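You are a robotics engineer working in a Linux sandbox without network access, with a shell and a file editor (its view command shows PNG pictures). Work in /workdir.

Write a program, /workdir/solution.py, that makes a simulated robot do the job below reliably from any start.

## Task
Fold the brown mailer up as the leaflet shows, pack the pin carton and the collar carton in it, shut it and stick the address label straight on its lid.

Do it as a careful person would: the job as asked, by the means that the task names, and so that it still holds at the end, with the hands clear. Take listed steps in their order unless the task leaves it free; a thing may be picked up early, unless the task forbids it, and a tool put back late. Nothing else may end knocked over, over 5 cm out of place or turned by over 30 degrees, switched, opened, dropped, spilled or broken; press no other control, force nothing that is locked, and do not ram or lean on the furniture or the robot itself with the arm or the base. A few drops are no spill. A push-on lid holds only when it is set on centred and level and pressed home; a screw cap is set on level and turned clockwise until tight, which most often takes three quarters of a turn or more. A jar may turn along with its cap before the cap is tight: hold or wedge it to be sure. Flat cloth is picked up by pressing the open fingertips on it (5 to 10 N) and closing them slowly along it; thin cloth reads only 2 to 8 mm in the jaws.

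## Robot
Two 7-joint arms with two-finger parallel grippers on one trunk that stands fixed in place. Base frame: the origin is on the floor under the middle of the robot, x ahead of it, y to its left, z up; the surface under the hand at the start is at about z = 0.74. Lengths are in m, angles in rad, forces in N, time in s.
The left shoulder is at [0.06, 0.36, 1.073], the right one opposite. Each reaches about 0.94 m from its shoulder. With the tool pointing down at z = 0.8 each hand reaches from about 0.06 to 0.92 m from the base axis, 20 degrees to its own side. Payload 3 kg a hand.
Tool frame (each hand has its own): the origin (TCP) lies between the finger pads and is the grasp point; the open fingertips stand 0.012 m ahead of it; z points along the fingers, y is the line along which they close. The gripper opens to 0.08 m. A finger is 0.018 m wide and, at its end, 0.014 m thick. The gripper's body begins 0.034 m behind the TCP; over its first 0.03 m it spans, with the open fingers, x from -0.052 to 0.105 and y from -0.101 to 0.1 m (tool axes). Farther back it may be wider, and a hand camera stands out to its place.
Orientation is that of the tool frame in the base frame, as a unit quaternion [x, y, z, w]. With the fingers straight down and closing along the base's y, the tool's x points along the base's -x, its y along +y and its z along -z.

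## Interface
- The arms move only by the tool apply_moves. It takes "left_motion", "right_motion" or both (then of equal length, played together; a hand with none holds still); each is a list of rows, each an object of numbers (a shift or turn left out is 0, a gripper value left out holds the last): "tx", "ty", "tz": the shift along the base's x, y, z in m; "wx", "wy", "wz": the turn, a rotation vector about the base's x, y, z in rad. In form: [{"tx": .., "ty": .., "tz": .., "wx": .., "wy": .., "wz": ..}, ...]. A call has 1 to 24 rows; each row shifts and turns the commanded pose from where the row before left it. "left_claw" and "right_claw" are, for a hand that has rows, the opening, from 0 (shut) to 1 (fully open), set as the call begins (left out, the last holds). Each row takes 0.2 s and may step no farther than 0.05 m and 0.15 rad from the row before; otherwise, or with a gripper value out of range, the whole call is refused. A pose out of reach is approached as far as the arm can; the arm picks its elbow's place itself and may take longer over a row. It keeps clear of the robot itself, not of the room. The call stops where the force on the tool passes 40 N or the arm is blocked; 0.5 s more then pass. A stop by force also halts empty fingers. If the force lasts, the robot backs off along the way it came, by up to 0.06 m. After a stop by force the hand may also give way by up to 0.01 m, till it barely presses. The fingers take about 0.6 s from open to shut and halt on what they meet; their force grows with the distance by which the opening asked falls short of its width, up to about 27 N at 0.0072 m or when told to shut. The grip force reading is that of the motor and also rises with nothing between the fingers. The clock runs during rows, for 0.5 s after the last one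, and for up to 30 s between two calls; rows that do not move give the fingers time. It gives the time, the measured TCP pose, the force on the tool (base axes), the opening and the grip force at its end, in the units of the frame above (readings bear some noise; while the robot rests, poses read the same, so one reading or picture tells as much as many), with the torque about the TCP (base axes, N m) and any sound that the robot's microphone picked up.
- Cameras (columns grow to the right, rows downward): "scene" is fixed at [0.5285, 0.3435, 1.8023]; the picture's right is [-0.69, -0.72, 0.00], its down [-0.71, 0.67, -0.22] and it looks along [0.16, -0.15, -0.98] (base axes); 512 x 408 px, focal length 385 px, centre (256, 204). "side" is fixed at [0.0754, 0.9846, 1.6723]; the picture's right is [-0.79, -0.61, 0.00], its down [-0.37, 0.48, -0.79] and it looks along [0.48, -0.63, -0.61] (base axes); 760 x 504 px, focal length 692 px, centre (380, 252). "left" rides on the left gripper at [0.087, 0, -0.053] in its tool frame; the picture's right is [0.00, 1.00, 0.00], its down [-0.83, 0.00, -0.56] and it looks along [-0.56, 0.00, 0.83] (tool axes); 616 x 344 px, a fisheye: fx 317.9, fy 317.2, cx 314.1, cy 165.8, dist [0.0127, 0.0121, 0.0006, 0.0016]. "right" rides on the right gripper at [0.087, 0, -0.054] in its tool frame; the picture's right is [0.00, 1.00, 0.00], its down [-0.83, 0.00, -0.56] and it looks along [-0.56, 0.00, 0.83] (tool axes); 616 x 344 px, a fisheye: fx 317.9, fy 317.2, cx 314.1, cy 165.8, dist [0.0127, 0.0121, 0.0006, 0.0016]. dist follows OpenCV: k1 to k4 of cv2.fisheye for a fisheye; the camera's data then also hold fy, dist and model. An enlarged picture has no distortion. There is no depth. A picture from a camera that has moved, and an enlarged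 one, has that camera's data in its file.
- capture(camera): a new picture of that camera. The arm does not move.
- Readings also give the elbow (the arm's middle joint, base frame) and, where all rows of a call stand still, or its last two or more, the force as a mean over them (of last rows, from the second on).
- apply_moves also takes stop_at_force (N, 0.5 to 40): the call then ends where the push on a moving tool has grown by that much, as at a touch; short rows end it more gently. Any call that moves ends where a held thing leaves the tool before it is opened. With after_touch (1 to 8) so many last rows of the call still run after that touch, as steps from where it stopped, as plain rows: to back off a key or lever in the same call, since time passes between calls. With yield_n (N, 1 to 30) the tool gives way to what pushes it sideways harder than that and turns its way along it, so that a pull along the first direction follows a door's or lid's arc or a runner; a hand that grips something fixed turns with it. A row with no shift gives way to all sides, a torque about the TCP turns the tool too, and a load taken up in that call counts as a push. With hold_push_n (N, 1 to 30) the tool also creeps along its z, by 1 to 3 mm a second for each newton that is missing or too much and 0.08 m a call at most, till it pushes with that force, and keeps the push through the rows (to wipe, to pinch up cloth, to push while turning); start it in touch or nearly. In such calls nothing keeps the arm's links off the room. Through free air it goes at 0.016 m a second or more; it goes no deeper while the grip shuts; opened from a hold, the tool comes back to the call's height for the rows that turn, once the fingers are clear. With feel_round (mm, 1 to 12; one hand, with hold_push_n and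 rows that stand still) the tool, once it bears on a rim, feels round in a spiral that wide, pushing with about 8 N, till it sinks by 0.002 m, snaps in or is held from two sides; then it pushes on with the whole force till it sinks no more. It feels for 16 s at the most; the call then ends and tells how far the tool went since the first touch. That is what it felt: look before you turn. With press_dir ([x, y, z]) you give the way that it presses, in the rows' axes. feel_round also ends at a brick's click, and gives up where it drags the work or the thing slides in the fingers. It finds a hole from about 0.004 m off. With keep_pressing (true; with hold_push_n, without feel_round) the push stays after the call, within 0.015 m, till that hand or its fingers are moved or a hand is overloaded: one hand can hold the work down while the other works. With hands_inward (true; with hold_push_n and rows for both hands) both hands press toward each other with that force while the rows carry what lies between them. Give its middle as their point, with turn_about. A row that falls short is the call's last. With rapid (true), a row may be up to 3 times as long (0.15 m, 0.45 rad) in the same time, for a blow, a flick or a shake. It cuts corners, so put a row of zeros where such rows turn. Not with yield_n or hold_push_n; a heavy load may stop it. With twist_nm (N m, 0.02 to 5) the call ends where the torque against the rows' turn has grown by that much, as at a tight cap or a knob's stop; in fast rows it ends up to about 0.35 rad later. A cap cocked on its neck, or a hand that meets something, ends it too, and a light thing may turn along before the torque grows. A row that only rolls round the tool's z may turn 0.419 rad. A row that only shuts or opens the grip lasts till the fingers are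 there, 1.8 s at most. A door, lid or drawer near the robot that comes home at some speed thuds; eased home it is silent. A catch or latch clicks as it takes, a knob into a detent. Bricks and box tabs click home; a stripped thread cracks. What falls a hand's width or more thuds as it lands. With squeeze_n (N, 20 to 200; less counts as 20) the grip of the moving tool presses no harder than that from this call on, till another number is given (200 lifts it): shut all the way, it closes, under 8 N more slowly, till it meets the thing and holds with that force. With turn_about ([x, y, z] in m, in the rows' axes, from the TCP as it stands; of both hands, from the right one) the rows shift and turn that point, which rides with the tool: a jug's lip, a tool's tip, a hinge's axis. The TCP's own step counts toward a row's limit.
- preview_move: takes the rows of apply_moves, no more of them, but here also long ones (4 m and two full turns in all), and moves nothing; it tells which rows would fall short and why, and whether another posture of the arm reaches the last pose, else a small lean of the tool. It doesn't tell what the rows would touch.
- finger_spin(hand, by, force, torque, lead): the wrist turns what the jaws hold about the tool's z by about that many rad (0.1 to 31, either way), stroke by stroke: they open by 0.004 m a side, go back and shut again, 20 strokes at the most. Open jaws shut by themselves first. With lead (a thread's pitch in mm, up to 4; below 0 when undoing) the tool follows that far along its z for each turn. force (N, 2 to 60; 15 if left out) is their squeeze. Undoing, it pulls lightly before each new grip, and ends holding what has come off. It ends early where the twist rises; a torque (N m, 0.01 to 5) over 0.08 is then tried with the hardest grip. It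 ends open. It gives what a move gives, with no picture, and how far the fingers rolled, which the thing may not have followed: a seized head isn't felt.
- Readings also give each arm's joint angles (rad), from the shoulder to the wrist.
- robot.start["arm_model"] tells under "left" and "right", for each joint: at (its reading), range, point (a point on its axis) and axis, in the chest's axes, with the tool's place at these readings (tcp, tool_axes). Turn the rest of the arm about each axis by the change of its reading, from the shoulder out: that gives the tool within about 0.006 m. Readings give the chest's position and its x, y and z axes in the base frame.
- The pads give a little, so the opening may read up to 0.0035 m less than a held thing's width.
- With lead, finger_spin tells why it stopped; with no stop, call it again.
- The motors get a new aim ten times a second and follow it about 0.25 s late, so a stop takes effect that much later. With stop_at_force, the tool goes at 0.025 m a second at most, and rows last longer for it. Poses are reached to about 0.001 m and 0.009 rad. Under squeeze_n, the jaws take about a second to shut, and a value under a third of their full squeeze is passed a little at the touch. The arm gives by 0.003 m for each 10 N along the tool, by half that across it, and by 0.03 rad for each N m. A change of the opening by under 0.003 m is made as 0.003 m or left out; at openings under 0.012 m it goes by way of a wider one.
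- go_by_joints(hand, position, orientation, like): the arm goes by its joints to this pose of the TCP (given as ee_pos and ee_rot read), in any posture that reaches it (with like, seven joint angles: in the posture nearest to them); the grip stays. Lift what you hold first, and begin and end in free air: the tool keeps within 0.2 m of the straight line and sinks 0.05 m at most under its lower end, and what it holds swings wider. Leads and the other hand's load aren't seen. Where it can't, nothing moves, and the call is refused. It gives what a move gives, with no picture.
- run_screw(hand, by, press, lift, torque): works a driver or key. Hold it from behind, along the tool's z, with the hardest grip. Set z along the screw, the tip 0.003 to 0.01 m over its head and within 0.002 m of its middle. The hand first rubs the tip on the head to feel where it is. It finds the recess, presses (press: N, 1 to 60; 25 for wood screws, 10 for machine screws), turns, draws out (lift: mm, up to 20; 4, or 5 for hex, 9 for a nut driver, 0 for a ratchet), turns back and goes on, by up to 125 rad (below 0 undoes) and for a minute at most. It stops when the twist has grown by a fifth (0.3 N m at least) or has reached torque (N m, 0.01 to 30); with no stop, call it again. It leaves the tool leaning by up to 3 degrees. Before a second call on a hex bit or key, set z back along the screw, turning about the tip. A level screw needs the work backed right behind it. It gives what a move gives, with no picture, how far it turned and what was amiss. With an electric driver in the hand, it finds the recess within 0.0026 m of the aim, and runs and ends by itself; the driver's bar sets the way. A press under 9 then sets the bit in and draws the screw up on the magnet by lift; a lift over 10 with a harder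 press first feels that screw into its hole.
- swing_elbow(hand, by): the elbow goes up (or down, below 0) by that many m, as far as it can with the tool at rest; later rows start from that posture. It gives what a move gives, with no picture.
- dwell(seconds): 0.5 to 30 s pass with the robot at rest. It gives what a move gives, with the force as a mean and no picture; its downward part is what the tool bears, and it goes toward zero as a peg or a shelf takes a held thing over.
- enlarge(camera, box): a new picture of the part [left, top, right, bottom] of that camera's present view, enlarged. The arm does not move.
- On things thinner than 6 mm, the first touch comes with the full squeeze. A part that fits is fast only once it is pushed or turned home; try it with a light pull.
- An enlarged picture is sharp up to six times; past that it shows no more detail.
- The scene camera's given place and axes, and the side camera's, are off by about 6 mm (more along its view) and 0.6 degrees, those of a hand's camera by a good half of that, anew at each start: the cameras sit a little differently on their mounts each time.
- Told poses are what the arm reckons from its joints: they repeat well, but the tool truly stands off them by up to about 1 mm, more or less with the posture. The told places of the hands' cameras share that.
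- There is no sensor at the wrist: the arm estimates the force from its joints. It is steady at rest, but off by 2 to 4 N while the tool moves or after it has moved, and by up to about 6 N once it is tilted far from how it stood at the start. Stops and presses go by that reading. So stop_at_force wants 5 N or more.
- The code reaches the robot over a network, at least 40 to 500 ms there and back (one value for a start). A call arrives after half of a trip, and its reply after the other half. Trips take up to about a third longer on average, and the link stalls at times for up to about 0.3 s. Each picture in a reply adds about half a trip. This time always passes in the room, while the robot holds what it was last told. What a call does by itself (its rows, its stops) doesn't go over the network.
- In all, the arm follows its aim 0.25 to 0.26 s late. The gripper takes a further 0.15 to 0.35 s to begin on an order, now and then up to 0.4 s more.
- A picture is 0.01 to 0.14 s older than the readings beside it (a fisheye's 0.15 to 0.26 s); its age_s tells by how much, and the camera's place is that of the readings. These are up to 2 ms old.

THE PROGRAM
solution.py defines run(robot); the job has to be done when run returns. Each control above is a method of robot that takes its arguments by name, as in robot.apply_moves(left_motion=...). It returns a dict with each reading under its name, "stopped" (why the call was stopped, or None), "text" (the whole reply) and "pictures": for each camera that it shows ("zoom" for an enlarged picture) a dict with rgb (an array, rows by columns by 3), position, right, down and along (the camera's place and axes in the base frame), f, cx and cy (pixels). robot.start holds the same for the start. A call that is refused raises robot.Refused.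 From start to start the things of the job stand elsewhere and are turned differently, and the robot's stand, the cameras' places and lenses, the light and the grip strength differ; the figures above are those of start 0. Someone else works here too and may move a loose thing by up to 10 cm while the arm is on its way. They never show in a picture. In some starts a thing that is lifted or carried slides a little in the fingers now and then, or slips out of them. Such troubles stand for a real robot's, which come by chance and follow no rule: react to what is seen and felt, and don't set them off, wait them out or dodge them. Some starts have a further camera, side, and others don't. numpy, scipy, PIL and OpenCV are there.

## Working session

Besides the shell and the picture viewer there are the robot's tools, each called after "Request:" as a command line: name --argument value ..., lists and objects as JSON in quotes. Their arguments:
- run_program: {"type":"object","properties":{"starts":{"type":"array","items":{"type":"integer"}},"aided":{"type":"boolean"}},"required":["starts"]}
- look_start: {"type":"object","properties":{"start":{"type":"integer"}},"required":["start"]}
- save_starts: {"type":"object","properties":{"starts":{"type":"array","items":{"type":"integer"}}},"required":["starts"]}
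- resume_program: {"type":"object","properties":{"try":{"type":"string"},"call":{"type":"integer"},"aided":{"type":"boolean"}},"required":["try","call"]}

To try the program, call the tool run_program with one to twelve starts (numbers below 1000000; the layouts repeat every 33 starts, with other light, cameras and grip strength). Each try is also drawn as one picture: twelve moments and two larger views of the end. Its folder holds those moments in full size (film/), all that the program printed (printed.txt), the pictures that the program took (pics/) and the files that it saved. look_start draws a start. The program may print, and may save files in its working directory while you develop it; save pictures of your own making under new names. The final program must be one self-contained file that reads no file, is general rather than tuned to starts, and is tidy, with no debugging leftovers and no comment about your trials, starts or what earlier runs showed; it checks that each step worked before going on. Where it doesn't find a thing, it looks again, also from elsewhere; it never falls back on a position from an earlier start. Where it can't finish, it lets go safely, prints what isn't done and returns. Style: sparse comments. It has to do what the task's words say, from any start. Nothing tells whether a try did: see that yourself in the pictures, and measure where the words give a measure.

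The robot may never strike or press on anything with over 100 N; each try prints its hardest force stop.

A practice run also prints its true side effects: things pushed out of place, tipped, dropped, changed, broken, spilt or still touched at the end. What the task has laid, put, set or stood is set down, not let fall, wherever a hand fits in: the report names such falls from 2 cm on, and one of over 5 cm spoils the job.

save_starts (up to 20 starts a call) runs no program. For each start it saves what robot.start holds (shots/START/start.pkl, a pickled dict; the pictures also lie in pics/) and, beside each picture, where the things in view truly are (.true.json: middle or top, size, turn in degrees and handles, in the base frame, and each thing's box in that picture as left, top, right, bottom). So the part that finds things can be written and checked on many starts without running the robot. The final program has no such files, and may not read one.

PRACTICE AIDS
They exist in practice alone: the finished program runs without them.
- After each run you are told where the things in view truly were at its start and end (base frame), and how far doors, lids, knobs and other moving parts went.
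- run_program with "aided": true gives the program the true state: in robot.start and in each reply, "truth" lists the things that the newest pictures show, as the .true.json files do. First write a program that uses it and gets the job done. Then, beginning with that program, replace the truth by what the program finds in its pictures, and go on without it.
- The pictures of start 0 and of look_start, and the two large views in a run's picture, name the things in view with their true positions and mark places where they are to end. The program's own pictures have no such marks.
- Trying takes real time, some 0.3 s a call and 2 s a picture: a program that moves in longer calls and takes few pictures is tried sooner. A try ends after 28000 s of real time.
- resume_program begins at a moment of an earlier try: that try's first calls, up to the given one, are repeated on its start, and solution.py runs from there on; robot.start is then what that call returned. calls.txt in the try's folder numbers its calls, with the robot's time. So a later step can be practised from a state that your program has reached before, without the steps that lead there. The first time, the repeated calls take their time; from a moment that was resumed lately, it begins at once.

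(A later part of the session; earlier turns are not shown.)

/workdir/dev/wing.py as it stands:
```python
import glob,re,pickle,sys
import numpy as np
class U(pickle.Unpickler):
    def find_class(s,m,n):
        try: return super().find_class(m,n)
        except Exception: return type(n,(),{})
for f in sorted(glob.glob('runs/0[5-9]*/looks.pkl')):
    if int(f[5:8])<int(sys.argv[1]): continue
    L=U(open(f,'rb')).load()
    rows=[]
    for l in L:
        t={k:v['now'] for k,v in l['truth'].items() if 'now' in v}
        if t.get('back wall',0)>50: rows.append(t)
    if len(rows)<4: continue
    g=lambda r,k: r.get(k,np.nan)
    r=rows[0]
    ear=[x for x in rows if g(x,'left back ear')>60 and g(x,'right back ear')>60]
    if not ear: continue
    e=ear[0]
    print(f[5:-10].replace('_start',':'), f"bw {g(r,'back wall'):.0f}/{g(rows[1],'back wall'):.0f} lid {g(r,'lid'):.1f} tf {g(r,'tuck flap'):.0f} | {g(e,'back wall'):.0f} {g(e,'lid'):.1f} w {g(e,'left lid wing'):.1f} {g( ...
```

Request:
run_program --starts '[2,3,22,18,23,29,46,61,100,103]' --aided true

```text
start 2: the program ran to its end; ended at 1647 s after 717 calls; force stops 0; side effects: none; picture: runs/079_start2/film.png
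truly, at the start (base frame, m): brown mailer middle [0.637, 0.24, 0.741], turned -171.0 degrees; pin carton middle [0.539, 0.488, 0.75], turned 40.0 degrees; brown mailer inside top [0.637, 0.236, 0.743], turned -171.0 degrees; collar carton middle [0.634, 0.409, 0.749], turned 93.0 degrees; address label middle [0.787, -0.199, 0.815], turned -61.0 degrees; brown mailer right lid wing middle [0.564, 0.062, 0.741], turned to 0.0 degrees (shut 90.0, open 0.0); brown mailer right back ear middle [0.543, 0.142, 0.741], turned to 0.0 degrees (shut 90.0, open 0.0); brown mailer right front ear middle [0.518, 0.303, 0.741], turned to -0.0 degrees (shut 90.0, open 0.0); brown mailer tuck flap middle [0.675, 0.0, 0.741], turned to -0.0 degrees (shut 90.0, open 0.0); brown mailer lid middle [0.663, 0.077, 0.741], turned to -0.0 degrees (shut 90.0, open 0.0); brown mailer right inner wall middle [0.45, 0.21, 0.741], turned to -0.0 degrees (shut 90.0, open 0.0); brown mailer right wall top middle [0.484, 0.215, 0.741], turned to -0.0 degrees (shut 90.0, open 0.0); brown mailer front wall middle [0.624, 0.321, 0.741], turned to 0.0 degrees (shut 90.0, open 0.0); brown mailer right outer wall middle [0.518, 0.221, 0.741], turned to -0.0 degrees (shut 90.0, open 0.0); brown mailer back wall middle [0.65, 0.157, 0.741], turned to -0.0 degrees (shut 90.0, open 0.0); brown mailer left lid wing middle [0.761, 0.093, 0.741], turned to 0.0 degrees (shut 90.0, open 0.0)
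truly, at the end (base frame, m): brown mailer middle [0.555, 0.035, 0.741], turned -88.0 degrees; pin carton middle [0.56, 0.061, 0.753], turned 0.0 degrees; brown mailer inside top [0.559, 0.035, 0.743], turned -88.0 degrees; collar carton middle [0.559, 0.007, 0.752], turned -179.0 degrees; address label middle [0.553, 0.02, 0.804], turned -88.0 degrees
truly, parts that move: brown mailer right lid wing turns from 90 (shut) to 0 (open) degrees: 0 at the start, 0 to 158.5 on the way, 92.8 at the end; brown mailer right back ear turns from 90 (shut) to 0 (open) degrees: 0 at the start, -24.6 to 148.8 on the way, 89.5 at the end; brown mailer right front ear turns from 90 (shut) to 0 (open) degrees: -0 at the start, -33.3 to 151.5 on the way, 89.4 at the end; brown mailer tuck flap turns from 90 (shut) to 0 (open) degrees: -0 at the start, -0 to 113.4 on the way, 88.1 at the end; brown mailer lid turns from 90 (shut) to 0 (open) degrees: -0 at the start, -3.7 to 91.5 on the way, 91.5 at the end; brown mailer right inner wall turns from 90 (shut) to 0 (open) degrees: -0 at the start, -0 to 110.8 on the way, 87.2 at the end; brown mailer right wall top turns from 90 (shut) to 0 (open) degrees: -0 at the start, -0.6 to 97.3 on the way, 92.1 at the end; brown mailer front wall turns from 90 (shut) to 0 (open) degrees: 0 at the start, 0 to 148.4 on the way, 89.2 at the end

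start 3: the program ran to its end; ended at 1586 s after 692 calls; force stops 0; side effects: none; picture: runs/079_start3/film.png
truly, at the start (base frame, m): brown mailer middle [0.609, 0.137, 0.741], turned -115.0 degrees; pin carton middle [0.682, 0.469, 0.75], turned -78.0 degrees; brown mailer inside top [0.613, 0.135, 0.743], turned -115.0 degrees; collar carton middle [0.784, 0.421, 0.749], turned 118.0 degrees; address label middle [0.71, -0.268, 0.815], turned -66.0 degrees; brown mailer right inner wall middle [0.529, -0.034, 0.741], turned to -0.0 degrees (shut 90.0, open 0.0); brown mailer right wall top middle [0.543, -0.004, 0.741], turned to -0.0 degrees (shut 90.0, open 0.0); brown mailer right outer wall middle [0.558, 0.028, 0.741], turned to -0.0 degrees (shut 90.0, open 0.0); brown mailer right front ear middle [0.49, 0.074, 0.741], turned to -0.0 degrees (shut 90.0, open 0.0); brown mailer left front ear middle [0.581, 0.269, 0.741], turned to -0.0 degrees (shut 90.0, open 0.0); brown mailer right back ear middle [0.637, 0.005, 0.741], turned to 0.0 degrees (shut 90.0, open 0.0); brown mailer front wall middle [0.534, 0.172, 0.741], turned to 0.0 degrees (shut 90.0, open 0.0); brown mailer left outer wall middle [0.66, 0.245, 0.741], turned to -0.0 degrees (shut 90.0, open 0.0); brown mailer left wall top middle [0.674, 0.277, 0.741], turned to -0.0 degrees (shut 90.0, open 0.0); brown mailer left inner wall middle [0.689, 0.308, 0.741], turned to -0.0 degrees (shut 90.0, open 0.0); brown mailer right lid wing middle [0.716, -0.023, 0.741], turned to 0.0 degrees (shut 90.0, open 0.0)
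truly, at the end (base frame, m): brown mailer middle [0.552, 0.106, 0.741], turned -88.0 degrees; pin carton middle [0.556, 0.133, 0.753], turned 1.0 degrees; brown mailer inside top [0.556, 0.106, 0.743], turned -88.0 degrees; collar carton middle [0.559, 0.079, 0.752], turned -178.0 degrees; address label middle [0.554, 0.088, 0.804], turned -87.0 degrees
truly, parts that move: brown mailer right inner wall turns from 90 (shut) to 0 (open) degrees: -0 at the start, -0 to 110.7 on the way, 88.9 at the end; brown mailer right wall top turns from 90 (shut) to 0 (open) degrees: -0 at the start, -0.1 to 94.7 on the way, 90.4 at the end; brown mailer right outer wall turns from 90 (shut) to 0 (open) degrees: -0 at the start, -0.1 to 90.4 on the way, 89.6 at the end; brown mailer right front ear turns from 90 (shut) to 0 (open) degrees: -0 at the start, -27.9 to 153 on the way, 89.4 at the end; brown mailer left front ear turns from 90 (shut) to 0 (open) degrees: -0 at the start, -27.9 to 149.1 on the way, 89.4 at the end; brown mailer right back ear turns from 90 (shut) to 0 (open) degrees: 0 at the start, -23.6 to 148.6 on the way, 89.5 at the end; brown mailer front wall turns from 90 (shut) to 0 (open) degrees: 0 at the start, 0 to 147.1 on the way, 89.2 at the end; brown mailer left outer wall turns from 90 (shut) to 0 (open) degrees: -0 at the start, -1.7 to 90.4 on the way, 89.6 at the end

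start 22: the program ran to its end; ended at 1714 s after 767 calls; force stops 1, the hardest at 40 N; side effects: none; picture: runs/079_start22/film.png
truly, at the start (base frame, m): brown mailer middle [0.638, 0.187, 0.741], turned -35.0 degrees; pin carton middle [0.531, 0.405, 0.75], turned -151.0 degrees; brown mailer inside top [0.64, 0.19, 0.743], turned -35.0 degrees; collar carton middle [0.796, 0.471, 0.749], turned -180.0 degrees; address label middle [0.608, -0.156, 0.815], turned -75.0 degrees; brown mailer left inner wall middle [0.484, 0.296, 0.741], turned to -0.0 degrees (shut 90.0, open 0.0); brown mailer left wall top middle [0.512, 0.276, 0.741], turned to -0.0 degrees (shut 90.0, open 0.0); brown mailer left back ear middle [0.597, 0.315, 0.741], turned to 0.0 degrees (shut 90.0, open 0.0); brown mailer left outer wall middle [0.54, 0.256, 0.741], turned to -0.0 degrees (shut 90.0, open 0.0); brown mailer left lid wing middle [0.651, 0.379, 0.741], turned to 0.0 degrees (shut 90.0, open 0.0); brown mailer left front ear middle [0.503, 0.182, 0.741], turned to -0.0 degrees (shut 90.0, open 0.0); brown mailer back wall middle [0.686, 0.255, 0.741], turned to -0.0 degrees (shut 90.0, open 0.0); brown mailer lid middle [0.733, 0.321, 0.741], turned to -0.0 degrees (shut 90.0, open 0.0); brown mailer tuck flap middle [0.778, 0.384, 0.741], turned to -0.0 degrees (shut 90.0, open 0.0); brown mailer front wall middle [0.59, 0.119, 0.741], turned to 0.0 degrees (shut 90.0, open 0.0); label feeder middle [0.652, -0.144, 0.777], turned -75.0 degrees
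truly, at the end (base frame, m): brown mailer middle [0.529, 0.236, 0.741], turned -89.0 degrees; pin carton middle [0.533, 0.263, 0.753], turned -180.0 degrees; brown mailer inside top [0.533, 0.236, 0.743], turned -89.0 degrees; collar carton middle [0.533, 0.207, 0.752], turned -179.0 degrees; address label middle [0.53, 0.219, 0.804], turned -89.0 degrees; brown mailer left wall top middle [0.528, 0.321, 0.804], turned to 91.7 degrees (shut 90.0, open 0.0); brown mailer left front ear middle [0.499, 0.32, 0.772], turned to 89.4 degrees (shut 90.0, open 0.0); brown mailer left outer wall middle [0.528, 0.324, 0.773], turned to 89.6 degrees (shut 90.0, open 0.0); brown mailer left inner wall middle [0.528, 0.317, 0.774], turned to 87.6 degrees (shut 90.0, open 0.0); brown mailer left lid wing middle [0.529, 0.311, 0.779], turned to 93.5 degrees (shut 90.0, open 0.0); brown mailer left back ear middle [0.556, 0.321, 0.771], turned to 89.5 degrees (shut 90.0, open 0.0)
truly, parts that move: brown mailer left inner wall turns from 90 (shut) to 0 (open) degrees: -0 at the start, -0 to 109.5 on the way, 87.6 at the end; brown mailer left wall top turns from 90 (shut) to 0 (open) degrees: -0 at the start, -0.3 to 98.3 on the way, 91.7 at the end; brown mailer left back ear turns from 90 (shut) to 0 (open) degrees: 0 at the start, -24.9 to 150.9 on the way, 89.5 at the end; brown mailer left outer wall turns from 90 (shut) to 0 (open) degrees: -0 at the start, -0.9 to 90.4 on the way, 89.6 at the end; brown mailer left lid wing turns from 90 (shut) to 0 (open) degrees: 0 at the start, 0 to 159.7 on the way, 93.5 at the end; brown mailer left front ear turns from 90 (shut) to 0 (open) degrees: -0 at the start, -28.9 to 151.9 on the way, 89.4 at the end; brown mailer back wall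 turns from 90 (shut) to 0 (open) degrees: -0 at the start, -0 to 147.1 on the way, 91.2 at the end; brown mailer lid turns from 90 (shut) to 0 (open) degrees: -0 at the start, -3.7 to 91.5 on the way, 91.5 at the end

start 18: the program ran to its end; ended at 1071 s after 486 calls; force stops 0; side effects: none; picture: runs/079_start18/film.png
truly, at the start (base frame, m): brown mailer middle [0.581, -0.004, 0.741], turned -91.0 degrees; pin carton middle [0.771, 0.396, 0.75], turned -111.0 degrees; brown mailer inside top [0.585, -0.004, 0.743], turned -91.0 degrees; collar carton middle [0.664, 0.344, 0.749], turned -103.0 degrees; address label middle [0.662, -0.328, 0.815], turned -76.0 degrees; brown mailer right inner wall middle [0.578, -0.193, 0.741], turned to -0.0 degrees (shut 90.0, open 0.0); brown mailer right wall top middle [0.579, -0.159, 0.741], turned to -0.0 degrees (shut 90.0, open 0.0); brown mailer right outer wall middle [0.579, -0.124, 0.741], turned to -0.0 degrees (shut 90.0, open 0.0); brown mailer right front ear middle [0.498, -0.11, 0.741], turned to -0.0 degrees (shut 90.0, open 0.0); brown mailer left inner wall middle [0.584, 0.185, 0.741], turned to -0.0 degrees (shut 90.0, open 0.0); brown mailer right back ear middle [0.661, -0.113, 0.741], turned to 0.0 degrees (shut 90.0, open 0.0); brown mailer left front ear middle [0.501, 0.105, 0.741], turned to -0.0 degrees (shut 90.0, open 0.0); brown mailer left wall top middle [0.584, 0.151, 0.741], turned to -0.0 degrees (shut 90.0, open 0.0); label feeder middle [0.705, -0.317, 0.777], turned -76.0 degrees; brown mailer left outer wall middle [0.583, 0.116, 0.741], turned to -0.0 degrees (shut 90.0, open 0.0); brown mailer front wall middle [0.499, -0.003, 0.741], turned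 to -0.0 degrees (shut 90.0, open 0.0)
truly, at the end (base frame, m): brown mailer middle [0.558, 0.064, 0.741], turned -91.0 degrees; pin carton middle [0.577, 0.566, 0.75], turned 0.0 degrees; brown mailer inside top [0.562, 0.064, 0.743], turned -91.0 degrees; collar carton middle [0.711, 0.564, 0.749], turned 0.0 degrees; address label middle [0.662, -0.328, 0.815], turned -76.0 degrees; brown mailer right lid wing middle [0.641, -0.038, 0.849], turned to 0.0 degrees (shut 90.0, open 0.0); brown mailer left lid wing middle [0.645, 0.162, 0.849], turned to 0.0 degrees (shut 90.0, open 0.0); label feeder middle [0.705, -0.317, 0.777], turned -76.0 degrees; brown mailer tuck flap middle [0.656, 0.062, 0.925], turned to 22.0 degrees (shut 90.0, open 0.0); brown mailer left inner wall middle [0.562, 0.253, 0.742], turned to 0.4 degrees (shut 90.0, open 0.0); brown mailer right inner wall middle [0.554, -0.125, 0.742], turned to 0.2 degrees (shut 90.0, open 0.0); brown mailer left wall top middle [0.561, 0.219, 0.742], turned to -0.2 degrees (shut 90.0, open 0.0); brown mailer left back ear middle [0.624, 0.17, 0.769], turned to -9.1 degrees (shut 90.0, open 0.0); brown mailer right wall top middle [0.555, -0.091, 0.742], turned to -0.3 degrees (shut 90.0, open 0.0); brown mailer right back ear middle [0.595, -0.023, 0.777], turned to 85.9 degrees (shut 90.0, open 0.0); brown mailer left front ear middle [0.502, 0.172, 0.771], turned to -11.9 degrees (shut 90.0, open 0.0)
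truly, parts that move: brown mailer right inner wall turns from 90 (shut) to 0 (open) degrees: -0 at the start, -0 to 0.5 on the way, 0.2 at the end; brown mailer right wall top turns from 90 (shut) to 0 (open) degrees: -0 at the start, -0.5 to 0.2 on the way, -0.3 at the end; brown mailer right outer wall turns from 90 (shut) to 0 (open) degrees: -0 at the start, -0 to 0.2 on the way, 0 at the end; brown mailer right front ear turns from 90 (shut) to 0 (open) degrees: -0 at the start, -27.9 to 152.3 on the way, 90.7 at the end; brown mailer left inner wall turns from 90 (shut) to 0 (open) degrees: -0 at the start, -0 to 0.6 on the way, 0.4 at the end; brown mailer right back ear turns from 90 (shut) to 0 (open) degrees: 0 at the start, -24.7 to 149.7 on the way, 85.9 at the end; brown mailer left front ear turns from 90 (shut) to 0 (open) degrees: -0 at the start, -27.9 to 0.1 on the way, -11.9 at the end; brown mailer left wall top turns from 90 (shut) to 0 (open) degrees: -0 at the start, -0.2 to 1.2 on the way, -0.2 at the end

start 23: the program ran to its end; ended at 1336 s after 619 calls; force stops 0; side effects: none; picture: runs/079_start23/film.png
truly, at the start (base frame, m): brown mailer middle [0.517, -0.037, 0.741], turned -132.0 degrees; pin carton middle [0.448, 0.312, 0.75], turned -155.0 degrees; brown mailer inside top [0.52, -0.04, 0.743], turned -132.0 degrees; collar carton middle [0.462, 0.183, 0.749], turned 148.0 degrees; address label middle [0.637, -0.361, 0.815], turned -115.0 degrees; brown mailer right lid wing middle [0.572, -0.221, 0.741], turned to 0.0 degrees (shut 90.0, open 0.0); brown mailer lid middle [0.639, -0.147, 0.741], turned to -0.0 degrees (shut 90.0, open 0.0); brown mailer right back ear middle [0.506,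 -0.172, 0.741], turned to 0.0 degrees (shut 90.0, open 0.0); brown mailer tuck flap middle [0.697, -0.199, 0.741], turned to -0.0 degrees (shut 90.0, open 0.0); brown mailer back wall middle [0.579, -0.093, 0.741], turned to -0.0 degrees (shut 90.0, open 0.0); label feeder middle [0.678, -0.38, 0.777], turned -115.0 degrees; brown mailer left front ear middle [0.528, 0.097, 0.741], turned to -0.0 degrees (shut 90.0, open 0.0); brown mailer left lid wing middle [0.706, -0.072, 0.741], turned to 0.0 degrees (shut 90.0, open 0.0); brown mailer right outer wall middle [0.437, -0.127, 0.741], turned to -0.0 degrees (shut 90.0, open 0.0); brown mailer left inner wall middle [0.643, 0.103, 0.741], turned to -0.0 degrees (shut 90.0, open 0.0); brown mailer right wall top middle [0.413, -0.153, 0.741], turned to -0.0 degrees (shut 90.0, open 0.0)
truly, at the end (base frame, m): brown mailer middle [0.553, 0.022, 0.741], turned -88.0 degrees; pin carton middle [0.558, 0.05, 0.753], turned -179.0 degrees; brown mailer inside top [0.557, 0.023, 0.743], turned -88.0 degrees; collar carton middle [0.558, -0.006, 0.752], turned -177.0 degrees; address label middle [0.556, 0.003, 0.804], turned -87.0 degrees; label feeder middle [0.678, -0.379, 0.777], turned -115.0 degrees
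truly, parts that move: brown mailer right lid wing turns from 90 (shut) to 0 (open) degrees: 0 at the start, 0 to 161.3 on the way, 94.1 at the end; brown mailer lid turns from 90 (shut) to 0 (open) degrees: -0 at the start, -3.2 to 91.5 on the way, 91.5 at the end; brown mailer right back ear turns from 90 (shut) to 0 (open) degrees: 0 at the start, -27.1 to 149.6 on the way, 89.5 at the end; brown mailer tuck flap turns from 90 (shut) to 0 (open) degrees: -0 at the start, -0 to 114.2 on the way, 88.1 at the end; brown mailer back wall turns from 90 (shut) to 0 (open) degrees: -0 at the start, -0.1 to 147.8 on the way, 91.2 at the end; brown mailer left front ear turns from 90 (shut) to 0 (open) degrees: -0 at the start, -45.7 to 149.2 on the way, 89.4 at the end; brown mailer left lid wing turns from 90 (shut) to 0 (open) degrees: 0 at the start, -0.1 to 158.6 on the way, 92.9 at the end; brown mailer right outer wall turns from 90 (shut) to 0 (open) degrees: -0 at the start, -0.1 to 90.4 on the way, 89.6 at the end

start 29: the program ran to its end; ended at 1634 s after 695 calls; force stops 1, the hardest at 40 N; side effects: none; picture: runs/079_start29/film.png
truly, at the start (base frame, m): brown mailer middle [0.549, 0.14, 0.741], turned 141.0 degrees; pin carton middle [0.556, 0.499, 0.75], turned -60.0 degrees; brown mailer inside top [0.547, 0.137, 0.743], turned 141.0 degrees; collar carton middle [0.578, 0.396, 0.749], turned -171.0 degrees; address label middle [0.704, -0.22, 0.815], turned -104.0 degrees; brown mailer left lid wing middle [0.524, -0.051, 0.741], turned to 0.0 degrees (shut 90.0, open 0.0); brown mailer tuck flap middle [0.397, -0.048, 0.741], turned to -0.0 degrees (shut 90.0, open 0.0); brown mailer lid middle [0.446, 0.012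, 0.741], turned to -0.0 degrees (shut 90.0, open 0.0); brown mailer right inner wall middle [0.403, 0.259, 0.741], turned to -0.0 degrees (shut 90.0, open 0.0); brown mailer right wall top middle [0.429, 0.237, 0.741], turned to -0.0 degrees (shut 90.0, open 0.0); brown mailer left back ear middle [0.581, 0.009, 0.741], turned to 0.0 degrees (shut 90.0, open 0.0); brown mailer back wall middle [0.497, 0.075, 0.741], turned to -0.0 degrees (shut 90.0, open 0.0); brown mailer right front ear middle [0.517, 0.271, 0.741], turned to -0.0 degrees (shut 90.0, open 0.0); brown mailer right outer wall middle [0.456, 0.215, 0.741], turned to -0.0 degrees (shut 90.0, open 0.0); brown mailer right lid wing middle [0.368, 0.075, 0.741], turned to 0.0 degrees (shut 90.0, open 0.0); brown mailer left outer wall middle [0.643, 0.064, 0.741], turned to -0.0 degrees (shut 90.0, open 0.0)
truly, at the end (base frame, m): brown mailer middle [0.527, 0.124, 0.741], turned -88.0 degrees; pin carton middle [0.531, 0.149, 0.753], turned 0.0 degrees; brown mailer inside top [0.531, 0.124, 0.743], turned -88.0 degrees; collar carton middle [0.532, 0.096, 0.752], turned -178.0 degrees; address label middle [0.529, 0.106, 0.804], turned -88.0 degrees
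truly, parts that move: brown mailer left lid wing turns from 90 (shut) to 0 (open) degrees: 0 at the start, 0 to 159.3 on the way, 93.3 at the end; brown mailer tuck flap turns from 90 (shut) to 0 (open) degrees: -0 at the start, -0 to 115.5 on the way, 88.1 at the end; brown mailer lid turns from 90 (shut) to 0 (open) degrees: -0 at the start, -3.4 to 91.5 on the way, 91.5 at the end; brown mailer right inner wall turns from 90 (shut) to 0 (open) degrees: -0 at the start, -0 to 112.1 on the way, 87.9 at the end; brown mailer right wall top turns from 90 (shut) to 0 (open) degrees: -0 at the start, -0.7 to 94.7 on the way, 91.4 at the end; brown mailer left back ear turns from 90 (shut) to 0 (open) degrees: 0 at the start, -24.4 to 149.8 on the way, 89.5 at the end; brown mailer back wall turns from 90 (shut) to 0 (open) degrees: -0 at the start, -0 to 146.9 on the way, 91.2 at the end; brown mailer right front ear turns from 90 (shut) to 0 (open) degrees: -0 at the start, -41.4 to 152.3 on the way, 89.4 at the end

start 46: the program ran to its end; ended at 1424 s after 645 calls; force stops 0; side effects: none; picture: runs/079_start46/film.png
truly, at the start (base frame, m): brown mailer middle [0.531, -0.104, 0.741], turned -22.0 degrees; pin carton middle [0.482, 0.311, 0.75], turned -90.0 degrees; brown mailer inside top [0.532, -0.101, 0.743], turned -22.0 degrees; collar carton middle [0.575, 0.305, 0.749], turned 40.0 degrees; address label middle [0.48, -0.363, 0.815], turned -50.0 degrees; label feeder middle [0.515, -0.334, 0.777], turned -50.0 degrees; brown mailer right front ear middle [0.601, -0.22, 0.741], turned to -0.0 degrees (shut 90.0, open 0.0); brown mailer front wall middle [0.5, -0.181, 0.741], turned to 0.0 degrees (shut 90.0, open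 0.0); brown mailer right outer wall middle [0.642, -0.149, 0.741], turned to -0.0 degrees (shut 90.0, open 0.0); brown mailer right wall top middle [0.675, -0.162, 0.741], turned to -0.0 degrees (shut 90.0, open 0.0); brown mailer right inner wall middle [0.706, -0.174, 0.741], turned to -0.0 degrees (shut 90.0, open 0.0); brown mailer left front ear middle [0.401, -0.14, 0.741], turned to -0.0 degrees (shut 90.0, open 0.0); brown mailer right back ear middle [0.661, -0.068, 0.741], turned to 0.0 degrees (shut 90.0, open 0.0); brown mailer tuck flap middle [0.621, 0.121, 0.741], turned to -0.0 degrees (shut 90.0, open 0.0); brown mailer back wall middle [0.562, -0.027, 0.741], turned to -0.0 degrees (shut 90.0, open 0.0); brown mailer left lid wing middle [0.499, 0.085, 0.741], turned to 0.0 degrees (shut 90.0, open 0.0)
truly, at the end (base frame, m): brown mailer middle [0.528, 0.102, 0.741], turned -89.0 degrees; pin carton middle [0.533, 0.13, 0.753], turned -1.0 degrees; brown mailer inside top [0.532, 0.102, 0.743], turned -89.0 degrees; collar carton middle [0.532, 0.074, 0.752], turned -179.0 degrees; address label middle [0.53, 0.086, 0.804], turned -89.0 degrees; label feeder middle [0.515, -0.334, 0.777], turned -50.0 degrees
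truly, parts that move: brown mailer right front ear turns from 90 (shut) to 0 (open) degrees: -0 at the start, -44.6 to 147.9 on the way, 89.4 at the end; brown mailer front wall turns from 90 (shut) to 0 (open) degrees: 0 at the start, 0 to 151.3 on the way, 89.2 at the end; brown mailer right outer wall turns from 90 (shut) to 0 (open) degrees: -0 at the start, -0.1 to 90.4 on the way, 89.6 at the end; brown mailer right wall top turns from 90 (shut) to 0 (open) degrees: -0 at the start, -0.5 to 96.9 on the way, 91.4 at the end; brown mailer right inner wall turns from 90 (shut) to 0 (open) degrees: -0 at the start, -0 to 110.6 on the way, 87.9 at the end; brown mailer left front ear turns from 90 (shut) to 0 (open) degrees: -0 at the start, -44.6 to 152.9 on the way, 89.4 at the end; brown mailer right back ear turns from 90 (shut) to 0 (open) degrees: 0 at the start, -26.2 to 149.5 on the way, 89.5 at the end; brown mailer tuck flap turns from 90 (shut) to 0 (open) degrees: -0 at the start, -0.1 to 113.4 on the way, 88.1 at the end

start 61: the program ran to its end; ended at 1422 s after 699 calls; force stops 1, the hardest at 40 N; side effects: none; picture: runs/079_start61/film.png
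truly, at the start (base frame, m): brown mailer middle [0.579, -0.011, 0.741], turned -34.0 degrees; pin carton middle [0.591, 0.33, 0.75], turned 95.0 degrees; brown mailer inside top [0.581, -0.007, 0.743], turned -34.0 degrees; collar carton middle [0.555, 0.467, 0.749], turned 70.0 degrees; address label middle [0.515, -0.243, 0.815], turned -102.0 degrees; label feeder middle [0.559, -0.253, 0.777], turned -102.0 degrees; brown mailer left lid wing middle [0.589, 0.182, 0.741], turned to 0.0 degrees (shut 90.0, open 0.0); brown mailer front wall middle [0.533, -0.079, 0.741], turned to 0.0 degrees (shut 90.0, open 0.0); brown mailer right front ear middle [0.622, -0.139, 0.741], turned to -0.0 degrees (shut 90.0, open 0.0); brown mailer tuck flap middle [0.715, 0.19, 0.741], turned to -0.0 degrees (shut 90.0, open 0.0); brown mailer right outer wall middle [0.678, -0.078, 0.741], turned to -0.0 degrees (shut 90.0, open 0.0); brown mailer left front ear middle [0.444, -0.018, 0.741], turned to -0.0 degrees (shut 90.0, open 0.0); brown mailer right wall top middle [0.707, -0.098, 0.741], turned to -0.0 degrees (shut 90.0, open 0.0); brown mailer left back ear middle [0.536, 0.117, 0.741], turned to 0.0 degrees (shut 90.0, open 0.0); brown mailer lid middle [0.672, 0.125, 0.741], turned to -0.0 degrees (shut 90.0, open 0.0); brown mailer right inner wall middle [0.735, -0.117, 0.741], turned to -0.0 degrees (shut 90.0, open 0.0)
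truly, at the end (base frame, m): brown mailer middle [0.523, 0.188, 0.741], turned -87.0 degrees; pin carton middle [0.527, 0.216, 0.753], turned -179.0 degrees; brown mailer inside top [0.527, 0.188, 0.743], turned -87.0 degrees; collar carton middle [0.529, 0.16, 0.752], turned -177.0 degrees; address label middle [0.524, 0.17, 0.804], turned -86.0 degrees; brown mailer left wall top middle [0.518, 0.273, 0.805], turned to 90.0 degrees (shut 90.0, open 0.0); label feeder middle [0.559, -0.253, 0.777], turned -102.0 degrees
truly, parts that move: brown mailer left lid wing turns from 90 (shut) to 0 (open) degrees: 0 at the start, 0 to 160.9 on the way, 93.7 at the end; brown mailer front wall turns from 90 (shut) to 0 (open) degrees: 0 at the start, 0 to 151.8 on the way, 89.2 at the end; brown mailer right front ear turns from 90 (shut) to 0 (open) degrees: -0 at the start, -46.7 to 151.5 on the way, 89.4 at the end; brown mailer tuck flap turns from 90 (shut) to 0 (open) degrees: -0 at the start, -0 to 113.7 on the way, 88.1 at the end; brown mailer right outer wall turns from 90 (shut) to 0 (open) degrees: -0 at the start, -0.1 to 90.4 on the way, 89.6 at the end; brown mailer left front ear turns from 90 (shut) to 0 (open) degrees: -0 at the start, -46.7 to 149.5 on the way, 89.4 at the end; brown mailer right wall top turns from 90 (shut) to 0 (open) degrees: -0 at the start, -0.3 to 91.7 on the way, 89.7 at the end; brown mailer left back ear turns from 90 (shut) to 0 (open) degrees: 0 at the start, -22.2 to 150.5 on the way, 89.5 at the end

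start 100: the program ran to its end; ended at 1451 s after 645 calls; force stops 0; side effects: none; picture: runs/079_start100/film.png
truly, at the start (base frame, m): brown mailer middle [0.5, -0.035, 0.741], turned 119.0 degrees; pin carton middle [0.412, 0.279, 0.75], turned -164.0 degrees; brown mailer inside top [0.497, -0.037, 0.743], turned 119.0 degrees; collar carton middle [0.696, 0.303, 0.749], turned -18.0 degrees; address label middle [0.436, -0.372, 0.815], turned -86.0 degrees; brown mailer left back ear middle [0.481, -0.169, 0.741], turned to 0.0 degrees (shut 90.0, open 0.0); brown mailer left wall top middle [0.575, -0.171, 0.741], turned to -0.0 degrees (shut 90.0, open 0.0); brown mailer left outer wall middle [0.558, -0.14, 0.741], turned to -0.0 degrees (shut 90.0, open 0.0); brown mailer left inner wall middle [0.592, -0.2, 0.741], turned to -0.0 degrees (shut 90.0, open 0.0); brown mailer left lid wing middle [0.405, -0.202, 0.741], turned to 0.0 degrees (shut 90.0, open 0.0); label feeder middle [0.481, -0.369, 0.777], turned -86.0 degrees; brown mailer back wall middle [0.428, -0.075, 0.741], turned to -0.0 degrees (shut 90.0, open 0.0); brown mailer left front ear middle [0.624, -0.09, 0.741], turned to -0.0 degrees (shut 90.0, open 0.0); brown mailer lid middle [0.356, -0.115, 0.741], turned to -0.0 degrees (shut 90.0, open 0.0); brown mailer front wall middle [0.573, 0.005, 0.741], turned to 0.0 degrees (shut 90.0, open 0.0); brown mailer right inner wall middle [0.409, 0.13, 0.741], turned to -0.0 degrees (shut 90.0, open 0.0)
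truly, at the end (base frame, m): brown mailer middle [0.546, 0.072, 0.741], turned -91.0 degrees; pin carton middle [0.551, 0.097, 0.753], turned 178.0 degrees; brown mailer inside top [0.55, 0.072, 0.743], turned -91.0 degrees; collar carton middle [0.547, 0.044, 0.752], turned -1.0 degrees; address label middle [0.546, 0.057, 0.804], turned -92.0 degrees; label feeder middle [0.481, -0.369, 0.777], turned -86.0 degrees
truly, parts that move: brown mailer left back ear turns from 90 (shut) to 0 (open) degrees: 0 at the start, -25.8 to 149.1 on the way, 89.5 at the end; brown mailer left wall top turns from 90 (shut) to 0 (open) degrees: -0 at the start, -0.4 to 98.5 on the way, 92.4 at the end; brown mailer left outer wall turns from 90 (shut) to 0 (open) degrees: -0 at the start, -1.3 to 90.4 on the way, 89.6 at the end; brown mailer left inner wall turns from 90 (shut) to 0 (open) degrees: -0 at the start, -0 to 111.7 on the way, 86.9 at the end; brown mailer left lid wing turns from 90 (shut) to 0 (open) degrees: 0 at the start, 0 to 157.6 on the way, 92.1 at the end; brown mailer back wall turns from 90 (shut) to 0 (open) degrees: -0 at the start, -0 to 147.4 on the way, 91.2 at the end; brown mailer left front ear turns from 90 (shut) to 0 (open) degrees: -0 at the start, -52.5 to 150 on the way, 89.4 at the end; brown mailer lid turns from 90 (shut) to 0 (open) degrees: -0 at the start, -4.1 to 91.5 on the way, 91.5 at the end

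start 103: the program ran to its end; ended at 1665 s after 670 calls; force stops 1, the hardest at 40 N; side effects: none; picture: runs/079_start103/film.png
truly, at the start (base frame, m): brown mailer middle [0.617, -0.047, 0.742], turned 149.0 degrees; pin carton middle [0.542, 0.286, 0.75], turned 29.0 degrees; brown mailer inside top [0.615, -0.05, 0.743], turned 149.0 degrees; collar carton middle [0.516, 0.394, 0.749], turned 51.0 degrees; address label middle [0.648, -0.369, 0.815], turned -87.0 degrees; label feeder middle [0.693, -0.367, 0.777], turned -87.0 degrees; brown mailer left lid wing middle [0.619, -0.239, 0.742], turned to 0.0 degrees (shut 90.0, open 0.0); brown mailer tuck flap middle [0.493, -0.255, 0.742], turned to -0.0 degrees (shut 90.0, open 0.0); brown mailer lid middle [0.533, -0.188, 0.742], turned to 0.0 degrees (shut 90.0, open 0.0); brown mailer left back ear middle [0.667, -0.172, 0.741], turned to 0.0 degrees (shut 90.0, open 0.0); brown mailer back wall middle [0.574, -0.118, 0.741], turned to 0.0 degrees (shut 90.0, open 0.0); brown mailer left outer wall middle [0.72, -0.108, 0.742], turned to -0.0 degrees (shut 90.0, open 0.0); brown mailer right lid wing middle [0.447, -0.137, 0.742], turned to -0.0 degrees (shut 90.0, open 0.0); brown mailer left wall top middle [0.75, -0.126, 0.742], turned to -0.0 degrees (shut 90.0, open 0.0); brown mailer left inner wall middle [0.779, -0.143, 0.742], turned to -0.0 degrees (shut 90.0, open 0.0); brown mailer right back ear middle [0.483, -0.062, 0.741], turned to 0.0 degrees (shut 90.0, open 0.0)
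truly, at the end (base frame, m): brown mailer middle [0.547, 0.006, 0.741], turned -90.0 degrees; pin carton middle [0.552, 0.034, 0.753], turned -1.0 degrees; brown mailer inside top [0.551, 0.006, 0.743], turned -90.0 degrees; collar carton middle [0.551, -0.021, 0.752], turned 179.0 degrees; address label middle [0.548, -0.01, 0.804], turned -90.0 degrees
truly, parts that move: brown mailer left lid wing turns from 90 (shut) to 0 (open) degrees: 0 at the start, 0 to 158.9 on the way, 92.9 at the end; brown mailer tuck flap turns from 90 (shut) to 0 (open) degrees: -0 at the start, -0 to 116 on the way, 88.1 at the end; brown mailer lid turns from 90 (shut) to 0 (open) degrees: 0 at the start, -3.7 to 91.5 on the way, 91.5 at the end; brown mailer left back ear turns from 90 (shut) to 0 (open) degrees: 0 at the start, -22.5 to 151.1 on the way, 89.5 at the end; brown mailer back wall turns from 90 (shut) to 0 (open) degrees: 0 at the start, -0.1 to 146.1 on the way, 91.2 at the end; brown mailer left outer wall turns from 90 (shut) to 0 (open) degrees: -0 at the start, -2 to 90.4 on the way, 89.6 at the end; brown mailer right lid wing turns from 90 (shut) to 0 (open) degrees: -0 at the start, -0 to 161.3 on the way, 94.7 at the end; brown mailer left wall top turns from 90 (shut) to 0 (open) degrees: -0 at the start, -0.1 to 98.4 on the way, 92.2 at the end
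```

```bash
cd /workdir && python3 dev/wing.py 79 | awk '{print $1,$3,$5,$7,"|",$10,$12,$13}' | paste - - -; sed -n 8,45p runs/079_start18/printed.txt | cut -c1-190; grep -h "While\|STOPPED.*40 N" runs/079*/printed.txt | cut -c1-110 | sed 's/^\[[0-9]*\]//' | sort | uniq -c
```

```text
079:100 84/80 1.1 22 | -0.2 0.0 0.1	079:103 84/79 1.1 23 | -0.1 0.3 0.4	079:2 84/80 1.1 21 | -0.3 0.1 0.0
079:22 85/79 1.1 23 | -0.3 0.0 -0.0	079:23 85/80 1.1 22 | -0.3 0.1 0.0	079:29 84/80 1.1 22 | -0.3 0.0 0.3
079:3 84/79 0.9 22 | -0.3 0.1 0.0	079:46 85/79 1.1 23 | -0.3 0.2 -0.0	079:61 83/79 1.1 22 | -0.3 0.0 -0.0
[136]   look t=253 at [653. -22.  -9.] err [ 1.  -1.4  0. ] misfit [40] 
[136] slide {'left': ((72.7, 209, 1, 1), 180, 0), 'right': ((-133, -53.5, -1, -1), 180, 0)} [653.  -22.4  -9. ] [681.  60.   0.]
[161]   look t=302 at [680.  55.  -1.] err [-0.1 -1.4 -0.5] misfit [38] 
[176]   edge 0.7 bite 9.0 [-3 -8  2] [-6  1 23] | [ -4 -17   5] [-6  1 23]
[184] raise the front wall
[192]   look t=364 at [681.  55.  -0.] err [ 0.4 -2.2 -0.4] misfit [25, 5774, 2844, 2225, 32, 9651] fw=86 lfe=-12 rfe=-12
[207]   edge 0.6 bite 7.3 [ 2 13 -1] [-4 -8 30] | [ 5 10  7] [-2 -7 29]
[220] raise the back wall
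[228]   look t=460 at [682.  54.  -1.] err [ 0.5 -1.3 -0.1] misfit [0, 41878, 25534, 18239, 13094, 41393] bw=84 fw=85 lbe=-10 lfe=-12 rbe=-10 rfe=-12 tf=22
[245]   look t=504 at [558.  60. -90.] err [ 0.1 -0.7 -0. ] misfit [0] bw=76 fw=86 lbe=-10 lfe=-12 rbe=-10 rfe=-12 tf=22
[277] turn the ears in
[285]   look t=594 at [558.  60. -90.] err [ 0.9 -0.5 -0.4] misfit [135, 557, 49, 503] bw=76 fw=86 lbe=-10 lfe=-12 rbe=86 rfe=86 tf=22
[317] turn the ears in
[325]   look t=686 at [559.  62. -90.] err [ 0.9 -1.2 -0.4] misfit [916, 1440, 791, 791] bw=74 fw=86 lbe=-9 lfe=-12 rbe=86 rfe=90 tf=22
[330]    unmoved [  0. 911.]
[357] turn the ears in
[365]   look t=781 at [560.  62. -91.] err [ 0.8 -0.9 -0.5] misfit [915, 1441, 800, 800] bw=74 fw=86 lbe=-9 lfe=-12 rbe=86 rfe=90 tf=22
[370]    unmoved [  0. 938.]
[397] turn the ears in
[405]   look t=875 at [560.  62. -91.] err [ 0.5 -0.7  0.3] misfit [947, 1443, 815, 815] bw=74 fw=86 lbe=-9 lfe=-12 rbe=86 rfe=90 tf=22
[410]    unmoved [  0. 980.]
[437] turn the ears in
[445]   look t=966 at [560.  63. -91.] err [ 0.8 -1.1 -0. ] misfit [931, 1493, 809, 809] bw=71 fw=86 lbe=-9 lfe=-12 rbe=85 rfe=91 tf=22
[450]    unmoved [   0. 1001.]
[477] turn the ears in
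[485]   look t=1061 at [559.  63. -91.] err [ 0.7 -1.2 -0.1] misfit [950, 1492, 820, 820] bw=73 fw=86 lbe=-9 lfe=-12 rbe=86 rfe=91 tf=22
Stopped: couldn't turn the ears in. Not done: fold the mailer up, pack the cartons, shut the mailer, stick the label on.
[486] end address label [390. 111.  75.] yaw 15.0 tilt 0
[486] end pin carton [-502.   10.   10.] yaw 91.0 tilt 0
[486] end collar carton [-503.  144.    9.] yaw 91.0 tilt 0
[486] bw=73 fw=86 lbe=-9 lfe=-12 rbe=86 rfe=91 tf=22
[486] end t=1061
.
.
                                                                                                                                                                                              
      1    STOPPED ['seat_tab'] stopped in row 4 (left hand): the force on the tool passed its limit at 40 N (the
      3    STOPPED ['touch_down'] stopped in row 9 (left hand): the force on the tool passed its limit at 40 N (t
      1 While trying to pack the pin carton: it slipped out of the left hand.
      1 While trying to pack the pin carton: the fingers missed the pin carton.
      1 While trying to set the pin carton aside: the fingers missed the pin carton.
```

```bash
cd /workdir && sed -n 1,232p src/c_sight.py; sed -n 1,7p runs/079_start18/printed.txt | cut -c1-200
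```

```text
CAMERAS = ("scene",) + HANDS
MAP_STEP = 3
MAP_CORNER = np.array([230, -620])
MAP = MAP_CORNER + MAP_STEP * np.stack(np.mgrid[:310, :530], -1)


def cells(points):
    """The map's (rows, columns) under these points."""
    index = np.round((np.asarray(points)[..., :2] - MAP_CORNER) / MAP_STEP).astype(int)
    return tuple(np.moveaxis(np.clip(index, 0, np.array(MAP.shape[:2]) - 1), -1, 0))


def grown(mask, by):
    size = 2 * round(abs(by)) + 1
    change = cv2.dilate if by > 0 else cv2.erode
    return change(mask.astype(np.uint8), cv2.getStructuringElement(cv2.MORPH_ELLIPSE, (size, size))) > 0


def filled(loops, shape):
    mask = np.zeros(shape, np.uint8)
    for loop in loops:
        cv2.fillPoly(mask, [np.round(np.clip(loop, -9000, 9000) * 16).astype(np.int32)], 1, shift=4)
    return mask > 0


def on_map(pieces):
    hulls = [cv2.convexHull(piece[:, :2].astype(np.float32))[:, 0] for piece in pieces]
    return filled([(hull - MAP_CORNER)[:, ::-1] / MAP_STEP for hull in hulls], MAP.shape[:2])


def sample(image, pixels, beyond=0):
    return cv2.remap(image.astype(np.float32), pixels.astype(np.float32), None, cv2.INTER_LINEAR,
                     borderMode=cv2.BORDER_CONSTANT, borderValue=beyond)


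class View:
    """A picture, sorted by colour, and its camera. `mount` is that camera's error, as a shift and a turn."""

    def __init__(self, picture, mount):
        self.mount = mount
        self.position = 1000 * np.array(picture["position"])
        self.axes = np.array([picture[k] for k in ("right", "down", "along")])
        self.focal = np.array([picture["f"], picture.get("fy", picture["f"])])
        self.centre = np.array([picture["cx"], picture["cy"]]) - 0.5
        self.fisheye = picture["dist"] if picture.get("model") == "fisheye" else None
        self.shape = picture["rgb"].shape[:2]
        r, g, b = cv2.split(cv2.GaussianBlur(picture["rgb"].astype(np.float32), (0, 0), 0.8))
        red, yellow = (r - g) / (r + g + b + 30), (g - b) / (r + g + b + 30)
        table = (red < -0.1) & (yellow > 0.02)
        table = table if table.any() else ~table
        yellow -= 0.8 * np.clip(np.median(yellow[table]) - 0.07, -0.03, 0.03)
        self.grey = (r + g + b) / 3
        self.green = (red < -0.06) & (yellow > 0.01)
        self.brown = (red > 0.012) & (yellow > 0.056)
        self.blue = (red < -0.04) & (yellow < -0.02)
        self.dark = ~self.green & (g < 1.1 * np.median(g[table]))
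        bright = (b > min(1.6 * np.median(b[table]), 190)) & ~self.green
        loops = cv2.findContours(bright.astype(np.uint8), cv2.RETR_EXTERNAL, cv2.CHAIN_APPROX_SIMPLE)[0]
        self.white = filled([loop[:, 0] for loop in loops], self.shape)
        ground = self.green | self.brown
        # For each kind of thing: a value that rises across its edge, its own pixels and those around it.
        self.kinds = {"card": (2 * g - r - b, self.brown, self.green),
                      "carton": (abs(r - g) + g - b, ~ground, ground),
                      "label": (-b, self.white, ~self.white)}

    def rays(self, points):
        turn = cv2.Rodrigues(np.radians(self.mount[3:]))[0]
        return ((points - self.position) @ self.axes.T - self.mount[:3]) @ turn

    def project(self, points):
        rays = self.rays(points)
        if self.fisheye is None:
            return rays[..., :2] / np.maximum(rays[..., 2:], 1) * self.focal + self.centre
        off = np.linalg.norm(rays[..., :2], axis=-1, keepdims=True) + 1e-9
        angle = np.minimum(np.arctan2(off, rays[..., 2:]), 1.5)
        angle = angle * np.polyval([*self.fisheye[::-1], 1], angle ** 2)
        return rays[..., :2] / off * angle * self.focal + self.centre

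    def mapped(self, image, z=TABLE_Z, beyond=0):
        return sample(image, self.project(np.dstack([MAP, np.full(MAP.shape[:2], z)])), beyond)

    def cast(self, pieces, z):
        """The pieces as this camera sees them against a level plane."""
        return [self.position + (p - self.position) * (z - self.position[2]) / (p[:, 2:] - self.position[2])
                for p in pieces]

    def outline(self, pieces, step=5):
        """Points along each convex piece's outline, as weights of the corners, and the mask of the whole."""
        corners, first, loops = np.vstack(pieces), 0, []
        unit = np.eye(len(corners))
        for piece in pieces:
            rays = self.rays(piece)
            if rays[:, 2].min() > 10:
                hull = first + cv2.convexHull((rays[:, :2] / rays[:, 2:]).astype(np.float32), returnPoints=False)[:, 0]
                sides = [(i, j, int(np.linalg.norm(corners[j] - corners[i]) / step + 0.9))
                         for i, j in zip(hull, np.roll(hull, -1))]
                loops.append([(unit[i] + (unit[j] - unit[i]) * t, unit[j] - unit[i])
                              for i, j, count in sides for t in np.linspace(0, 1, 1 + count)[:-1]])
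            first += len(piece)
        mask = filled([self.project(np.array([w for w, _ in loop]) @ corners) for loop in loops if loop], self.shape)
        pairs = [(w, way) for loop in loops for w, way in loop if w.max() < 1]
        return np.array(pairs).reshape(-1, 2, len(corners)), mask

    def edges(self, pieces, kind, reach):
        """Where the thing's edges are seen within reach of its outline: weights, pixels and normals (mm a pixel)."""
        pairs, mask = self.outline(pieces)
        if not len(pairs):
            return pairs[:, 0], np.zeros((0, 2)), np.zeros((0, 2))
        points, ways = np.moveaxis(pairs @ np.vstack(pieces), 1, 0)
        pixels = self.project(points)
        normals = (self.project(points + 0.01 * ways) - pixels)[:, ::-1] * [1, -1]
        normals /= np.linalg.norm(normals, axis=1, keepdims=True) + 1e-12
        scale = np.linalg.norm(points - self.position, axis=1, keepdims=True) / self.focal[0]
        offsets = np.linspace(-1, 1, 49) * np.maximum(reach / scale, 2)

        def along(image, further):
            return sample(image, pixels[:, None] + (offsets + further)[..., None] * normals[:, None])

        rising, own, around = self.kinds[kind]
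        gap = np.maximum(2.5, 3 / scale)
        strength = (along(rising, 1) - along(rising, -1)) * (along(own, -gap) > 0.5) * (along(around, gap) > 0.5)
        best = strength.argmax(1)
        keep = (strength.max(1) > 6) & (best % 48 > 0) & (along(mask, 1.5 + gap / 2)[:, 24:].max(1) < 0.5)
        found = pixels + offsets[np.arange(len(best)), best][:, None] * normals
        return pairs[keep, 0], found[keep], (normals * scale)[keep]

    def misfit(self, pieces):
        """The area, in mm2, of card that lies outside the mailer's model and of table that shows inside it."""
        mask = self.outline(pieces)[1]
        scale = np.linalg.norm(pieces[0].mean(0) - self.position) / self.focal[0]
        parts = cv2.connectedComponents(self.brown.astype(np.uint8))[1]
        card = np.isin(parts, parts[mask & self.brown])
        wrong = (card & ~grown(mask, 1 + 4 / scale)) | (self.green & grown(mask, -1 - 4 / scale))
        return grown(grown(wrong, -2 / scale), 2 / scale).sum() * scale ** 2


def fit(views, kind, shape, guess, spread, reaches=(14, 8, 4, 3)):
    """Lays the outline of shape(values) on the edges seen. Gives the values and the length that agrees."""
    values = np.array(guess, float)
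    for reach in reaches:
        edges = [view.edges(shape(values), kind, reach) for view in views]

        def errors(trial):
            corners = np.vstack(shape(trial))
            return np.concatenate([((view.project(weights @ corners) - found) * normals).sum(1)
                                   for view, (weights, found, normals) in zip(views, edges)]
                                  + [(trial - guess) / spread])

        values = least_squares(errors, values, bounds=(guess - 3.5 * spread, guess + 3.5 * spread), loss="cauchy",
                               f_scale=reach / 4, x_scale=spread, max_nfev=12).x
    return values, 5 * (np.abs(errors(values)[:-len(values)]) < 1.5).sum()


def search(view, z, yaws, stencil, place, radius, own, around, allowed=1):
    """The best (score, x, y, yaw) within radius of a place; stencil(frame) gives the thing's mask and its rim's."""
    best = (0, *place, 0)
    allowed = allowed * (np.linalg.norm(MAP - place, axis=2) < radius)
    layers = view.mapped(own, z), view.mapped(around, z)
    for yaw in yaws:
        masks = stencil(Frame(*place, TABLE_Z, yaw))
        left, top, width, height = cv2.boundingRect((masks[0] | masks[1]).astype(np.uint8))
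        row, column = np.clip(np.subtract(cells(place), (top, left)), 0, (height - 1, width - 1)).tolist()
        score = allowed
        for layer, mask in zip(layers, masks):
            kernel = mask[top:top + height, left:left + width].astype(np.float32)
            score = score * cv2.filter2D(layer, -1, kernel / max(kernel.sum(), 1), anchor=(column, row),
                                         borderType=cv2.BORDER_CONSTANT)
        cell = np.unravel_index(score.argmax(), score.shape)
        best = max(best, (score[cell], *(place + MAP[cell] - MAP[top + row, left + column]), yaw))
    return best


def frame_at(values, z=TABLE_Z):
    return Frame(values[0], values[1], z, values[2])


def spot_mailer(view, folds, near=None):
    """(score, x, y, yaw), roughly."""
    def stencil(frame):
        inside = on_map(view.cast(mailer_pieces(frame, folds), TABLE_Z))
        return inside, grown(inside, 8) & ~inside

    if near is None:
        return search(view, TABLE_Z, range(-180, 180, 4), stencil, np.array([650, 50]), 500, view.brown, ~view.brown)
    yaws = near.yaw + np.arange(-36, 37, 4)
    return search(view, TABLE_Z, yaws, stencil, near.origin[:2], 160, view.brown, ~view.brown)


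def measure_mailer(views, folds, near):
    """The mailer as it is seen, with about these folds, and the area that it leaves unexplained."""
    def mailer(values):
        return Mailer(*values[:3], dict(zip(folds, values[3:])))

    _, *place = max(spot_mailer(view, folds, near) for view in views)
    spread = np.array([50, 50, 20] + [1 if name[0] in ("outer", "top") else 3 for name in folds])
    values, length = fit(views, "card", lambda v: mailer(v).pieces, place + list(folds.values()), spread,
                         (24, 14, 8, 4, 3))
    box = mailer(values)
    return box, np.mean([view.misfit(box.pieces) for view in views]) if length > 300 else math.inf


def spot_carton(view, name, near=None, radius=160):
    """The carton's frame, or None."""
    def stencil(frame):
        inside = on_map(view.cast(carton_pieces(name, frame), z))
        return inside, grown(inside, 6) & ~grown(inside, 3)

    z = TABLE_Z + 10
    ground = view.green | view.brown
    blue = cv2.blur(view.mapped(view.blue, z), (21, 21)) > 0.03
    place, radius = (np.array([650, 400]), 600) if near is None else (near.origin[:2], radius)
    score, *values = search(view, z, range(0, 180, 10), stencil, place, radius, ~ground, ground,
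                            blue == (name == "collar carton"))
    if score > 0.75:
        values, length = fit([view], "carton", lambda v: carton_pieces(name, frame_at(v)), values,
                             np.array([20, 20, 20]), (10, 6, 3))
        if length > 110:
            return frame_at(values)
    return None


def has_slid(before, after, pose):
    """Compares two pictures of the print on a carton that was pinched at this pose."""
    patch = before.project(pose[0] + pose[1].apply(block(40, 32, 2, 2) + [8, 0, 0]))
    (left, top), (right, bottom) = patch.min(0).astype(int), patch.max(0).astype(int)
    scores = cv2.matchTemplate(after.grey, before.grey[top:bottom, left:right], cv2.TM_CCOEFF_NORMED)
    _, score, _, found = cv2.minMaxLoc(scores)
    note(f"slid? {score:.2f} {found[0] - left} {found[1] - top}")
    return score < 0.6 or math.dist(found, (left, top)) > 8

[25] survey t=32 blank [581.  -5. -91.] err [ 0.5 -1.   0. ] cartons [([ 1. , -1.6,  3. ]), ([-0.3, -1.5,  0.4])] edge 503.0 places [([681.,  60.]), ([558.,  60.])] room 52 22
[64]   look t=102 at [582.  -5. -91.] err [ 0.6 -1.  -0. ] misfit [0] 
[64] slide {'left': ((-133, 53.5, -1, 1), 180, 0), 'right': ((133, -53.5, 1, -1), 120, 0)} [581.6  -5.  -91. ] [642.6 -21.6  -0. ]
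[88]   look t=155 at [603. -33. -38.] err [ 0.3 -1.2 -0.4] misfit [34] 
[88] slide {'left': ((-133, 53.5, -1, 1), 180, 0), 'right': ((133, -53.5, 1, -1), 120, 0)} [603.3 -33.2 -38.4] [650.2 -16.9  -3.8]
[113]   look t=208 at [637. -20. -18.] err [ 0.1 -1.4  0. ] misfit [41] 
[113] slide {'left': ((72.7, 209, 1, 1), 180, 20), 'right': ((-133, -53.5, -1, -1), 180, 0)} [637.1 -20.4 -18. ] [681.  60.   0.]
```

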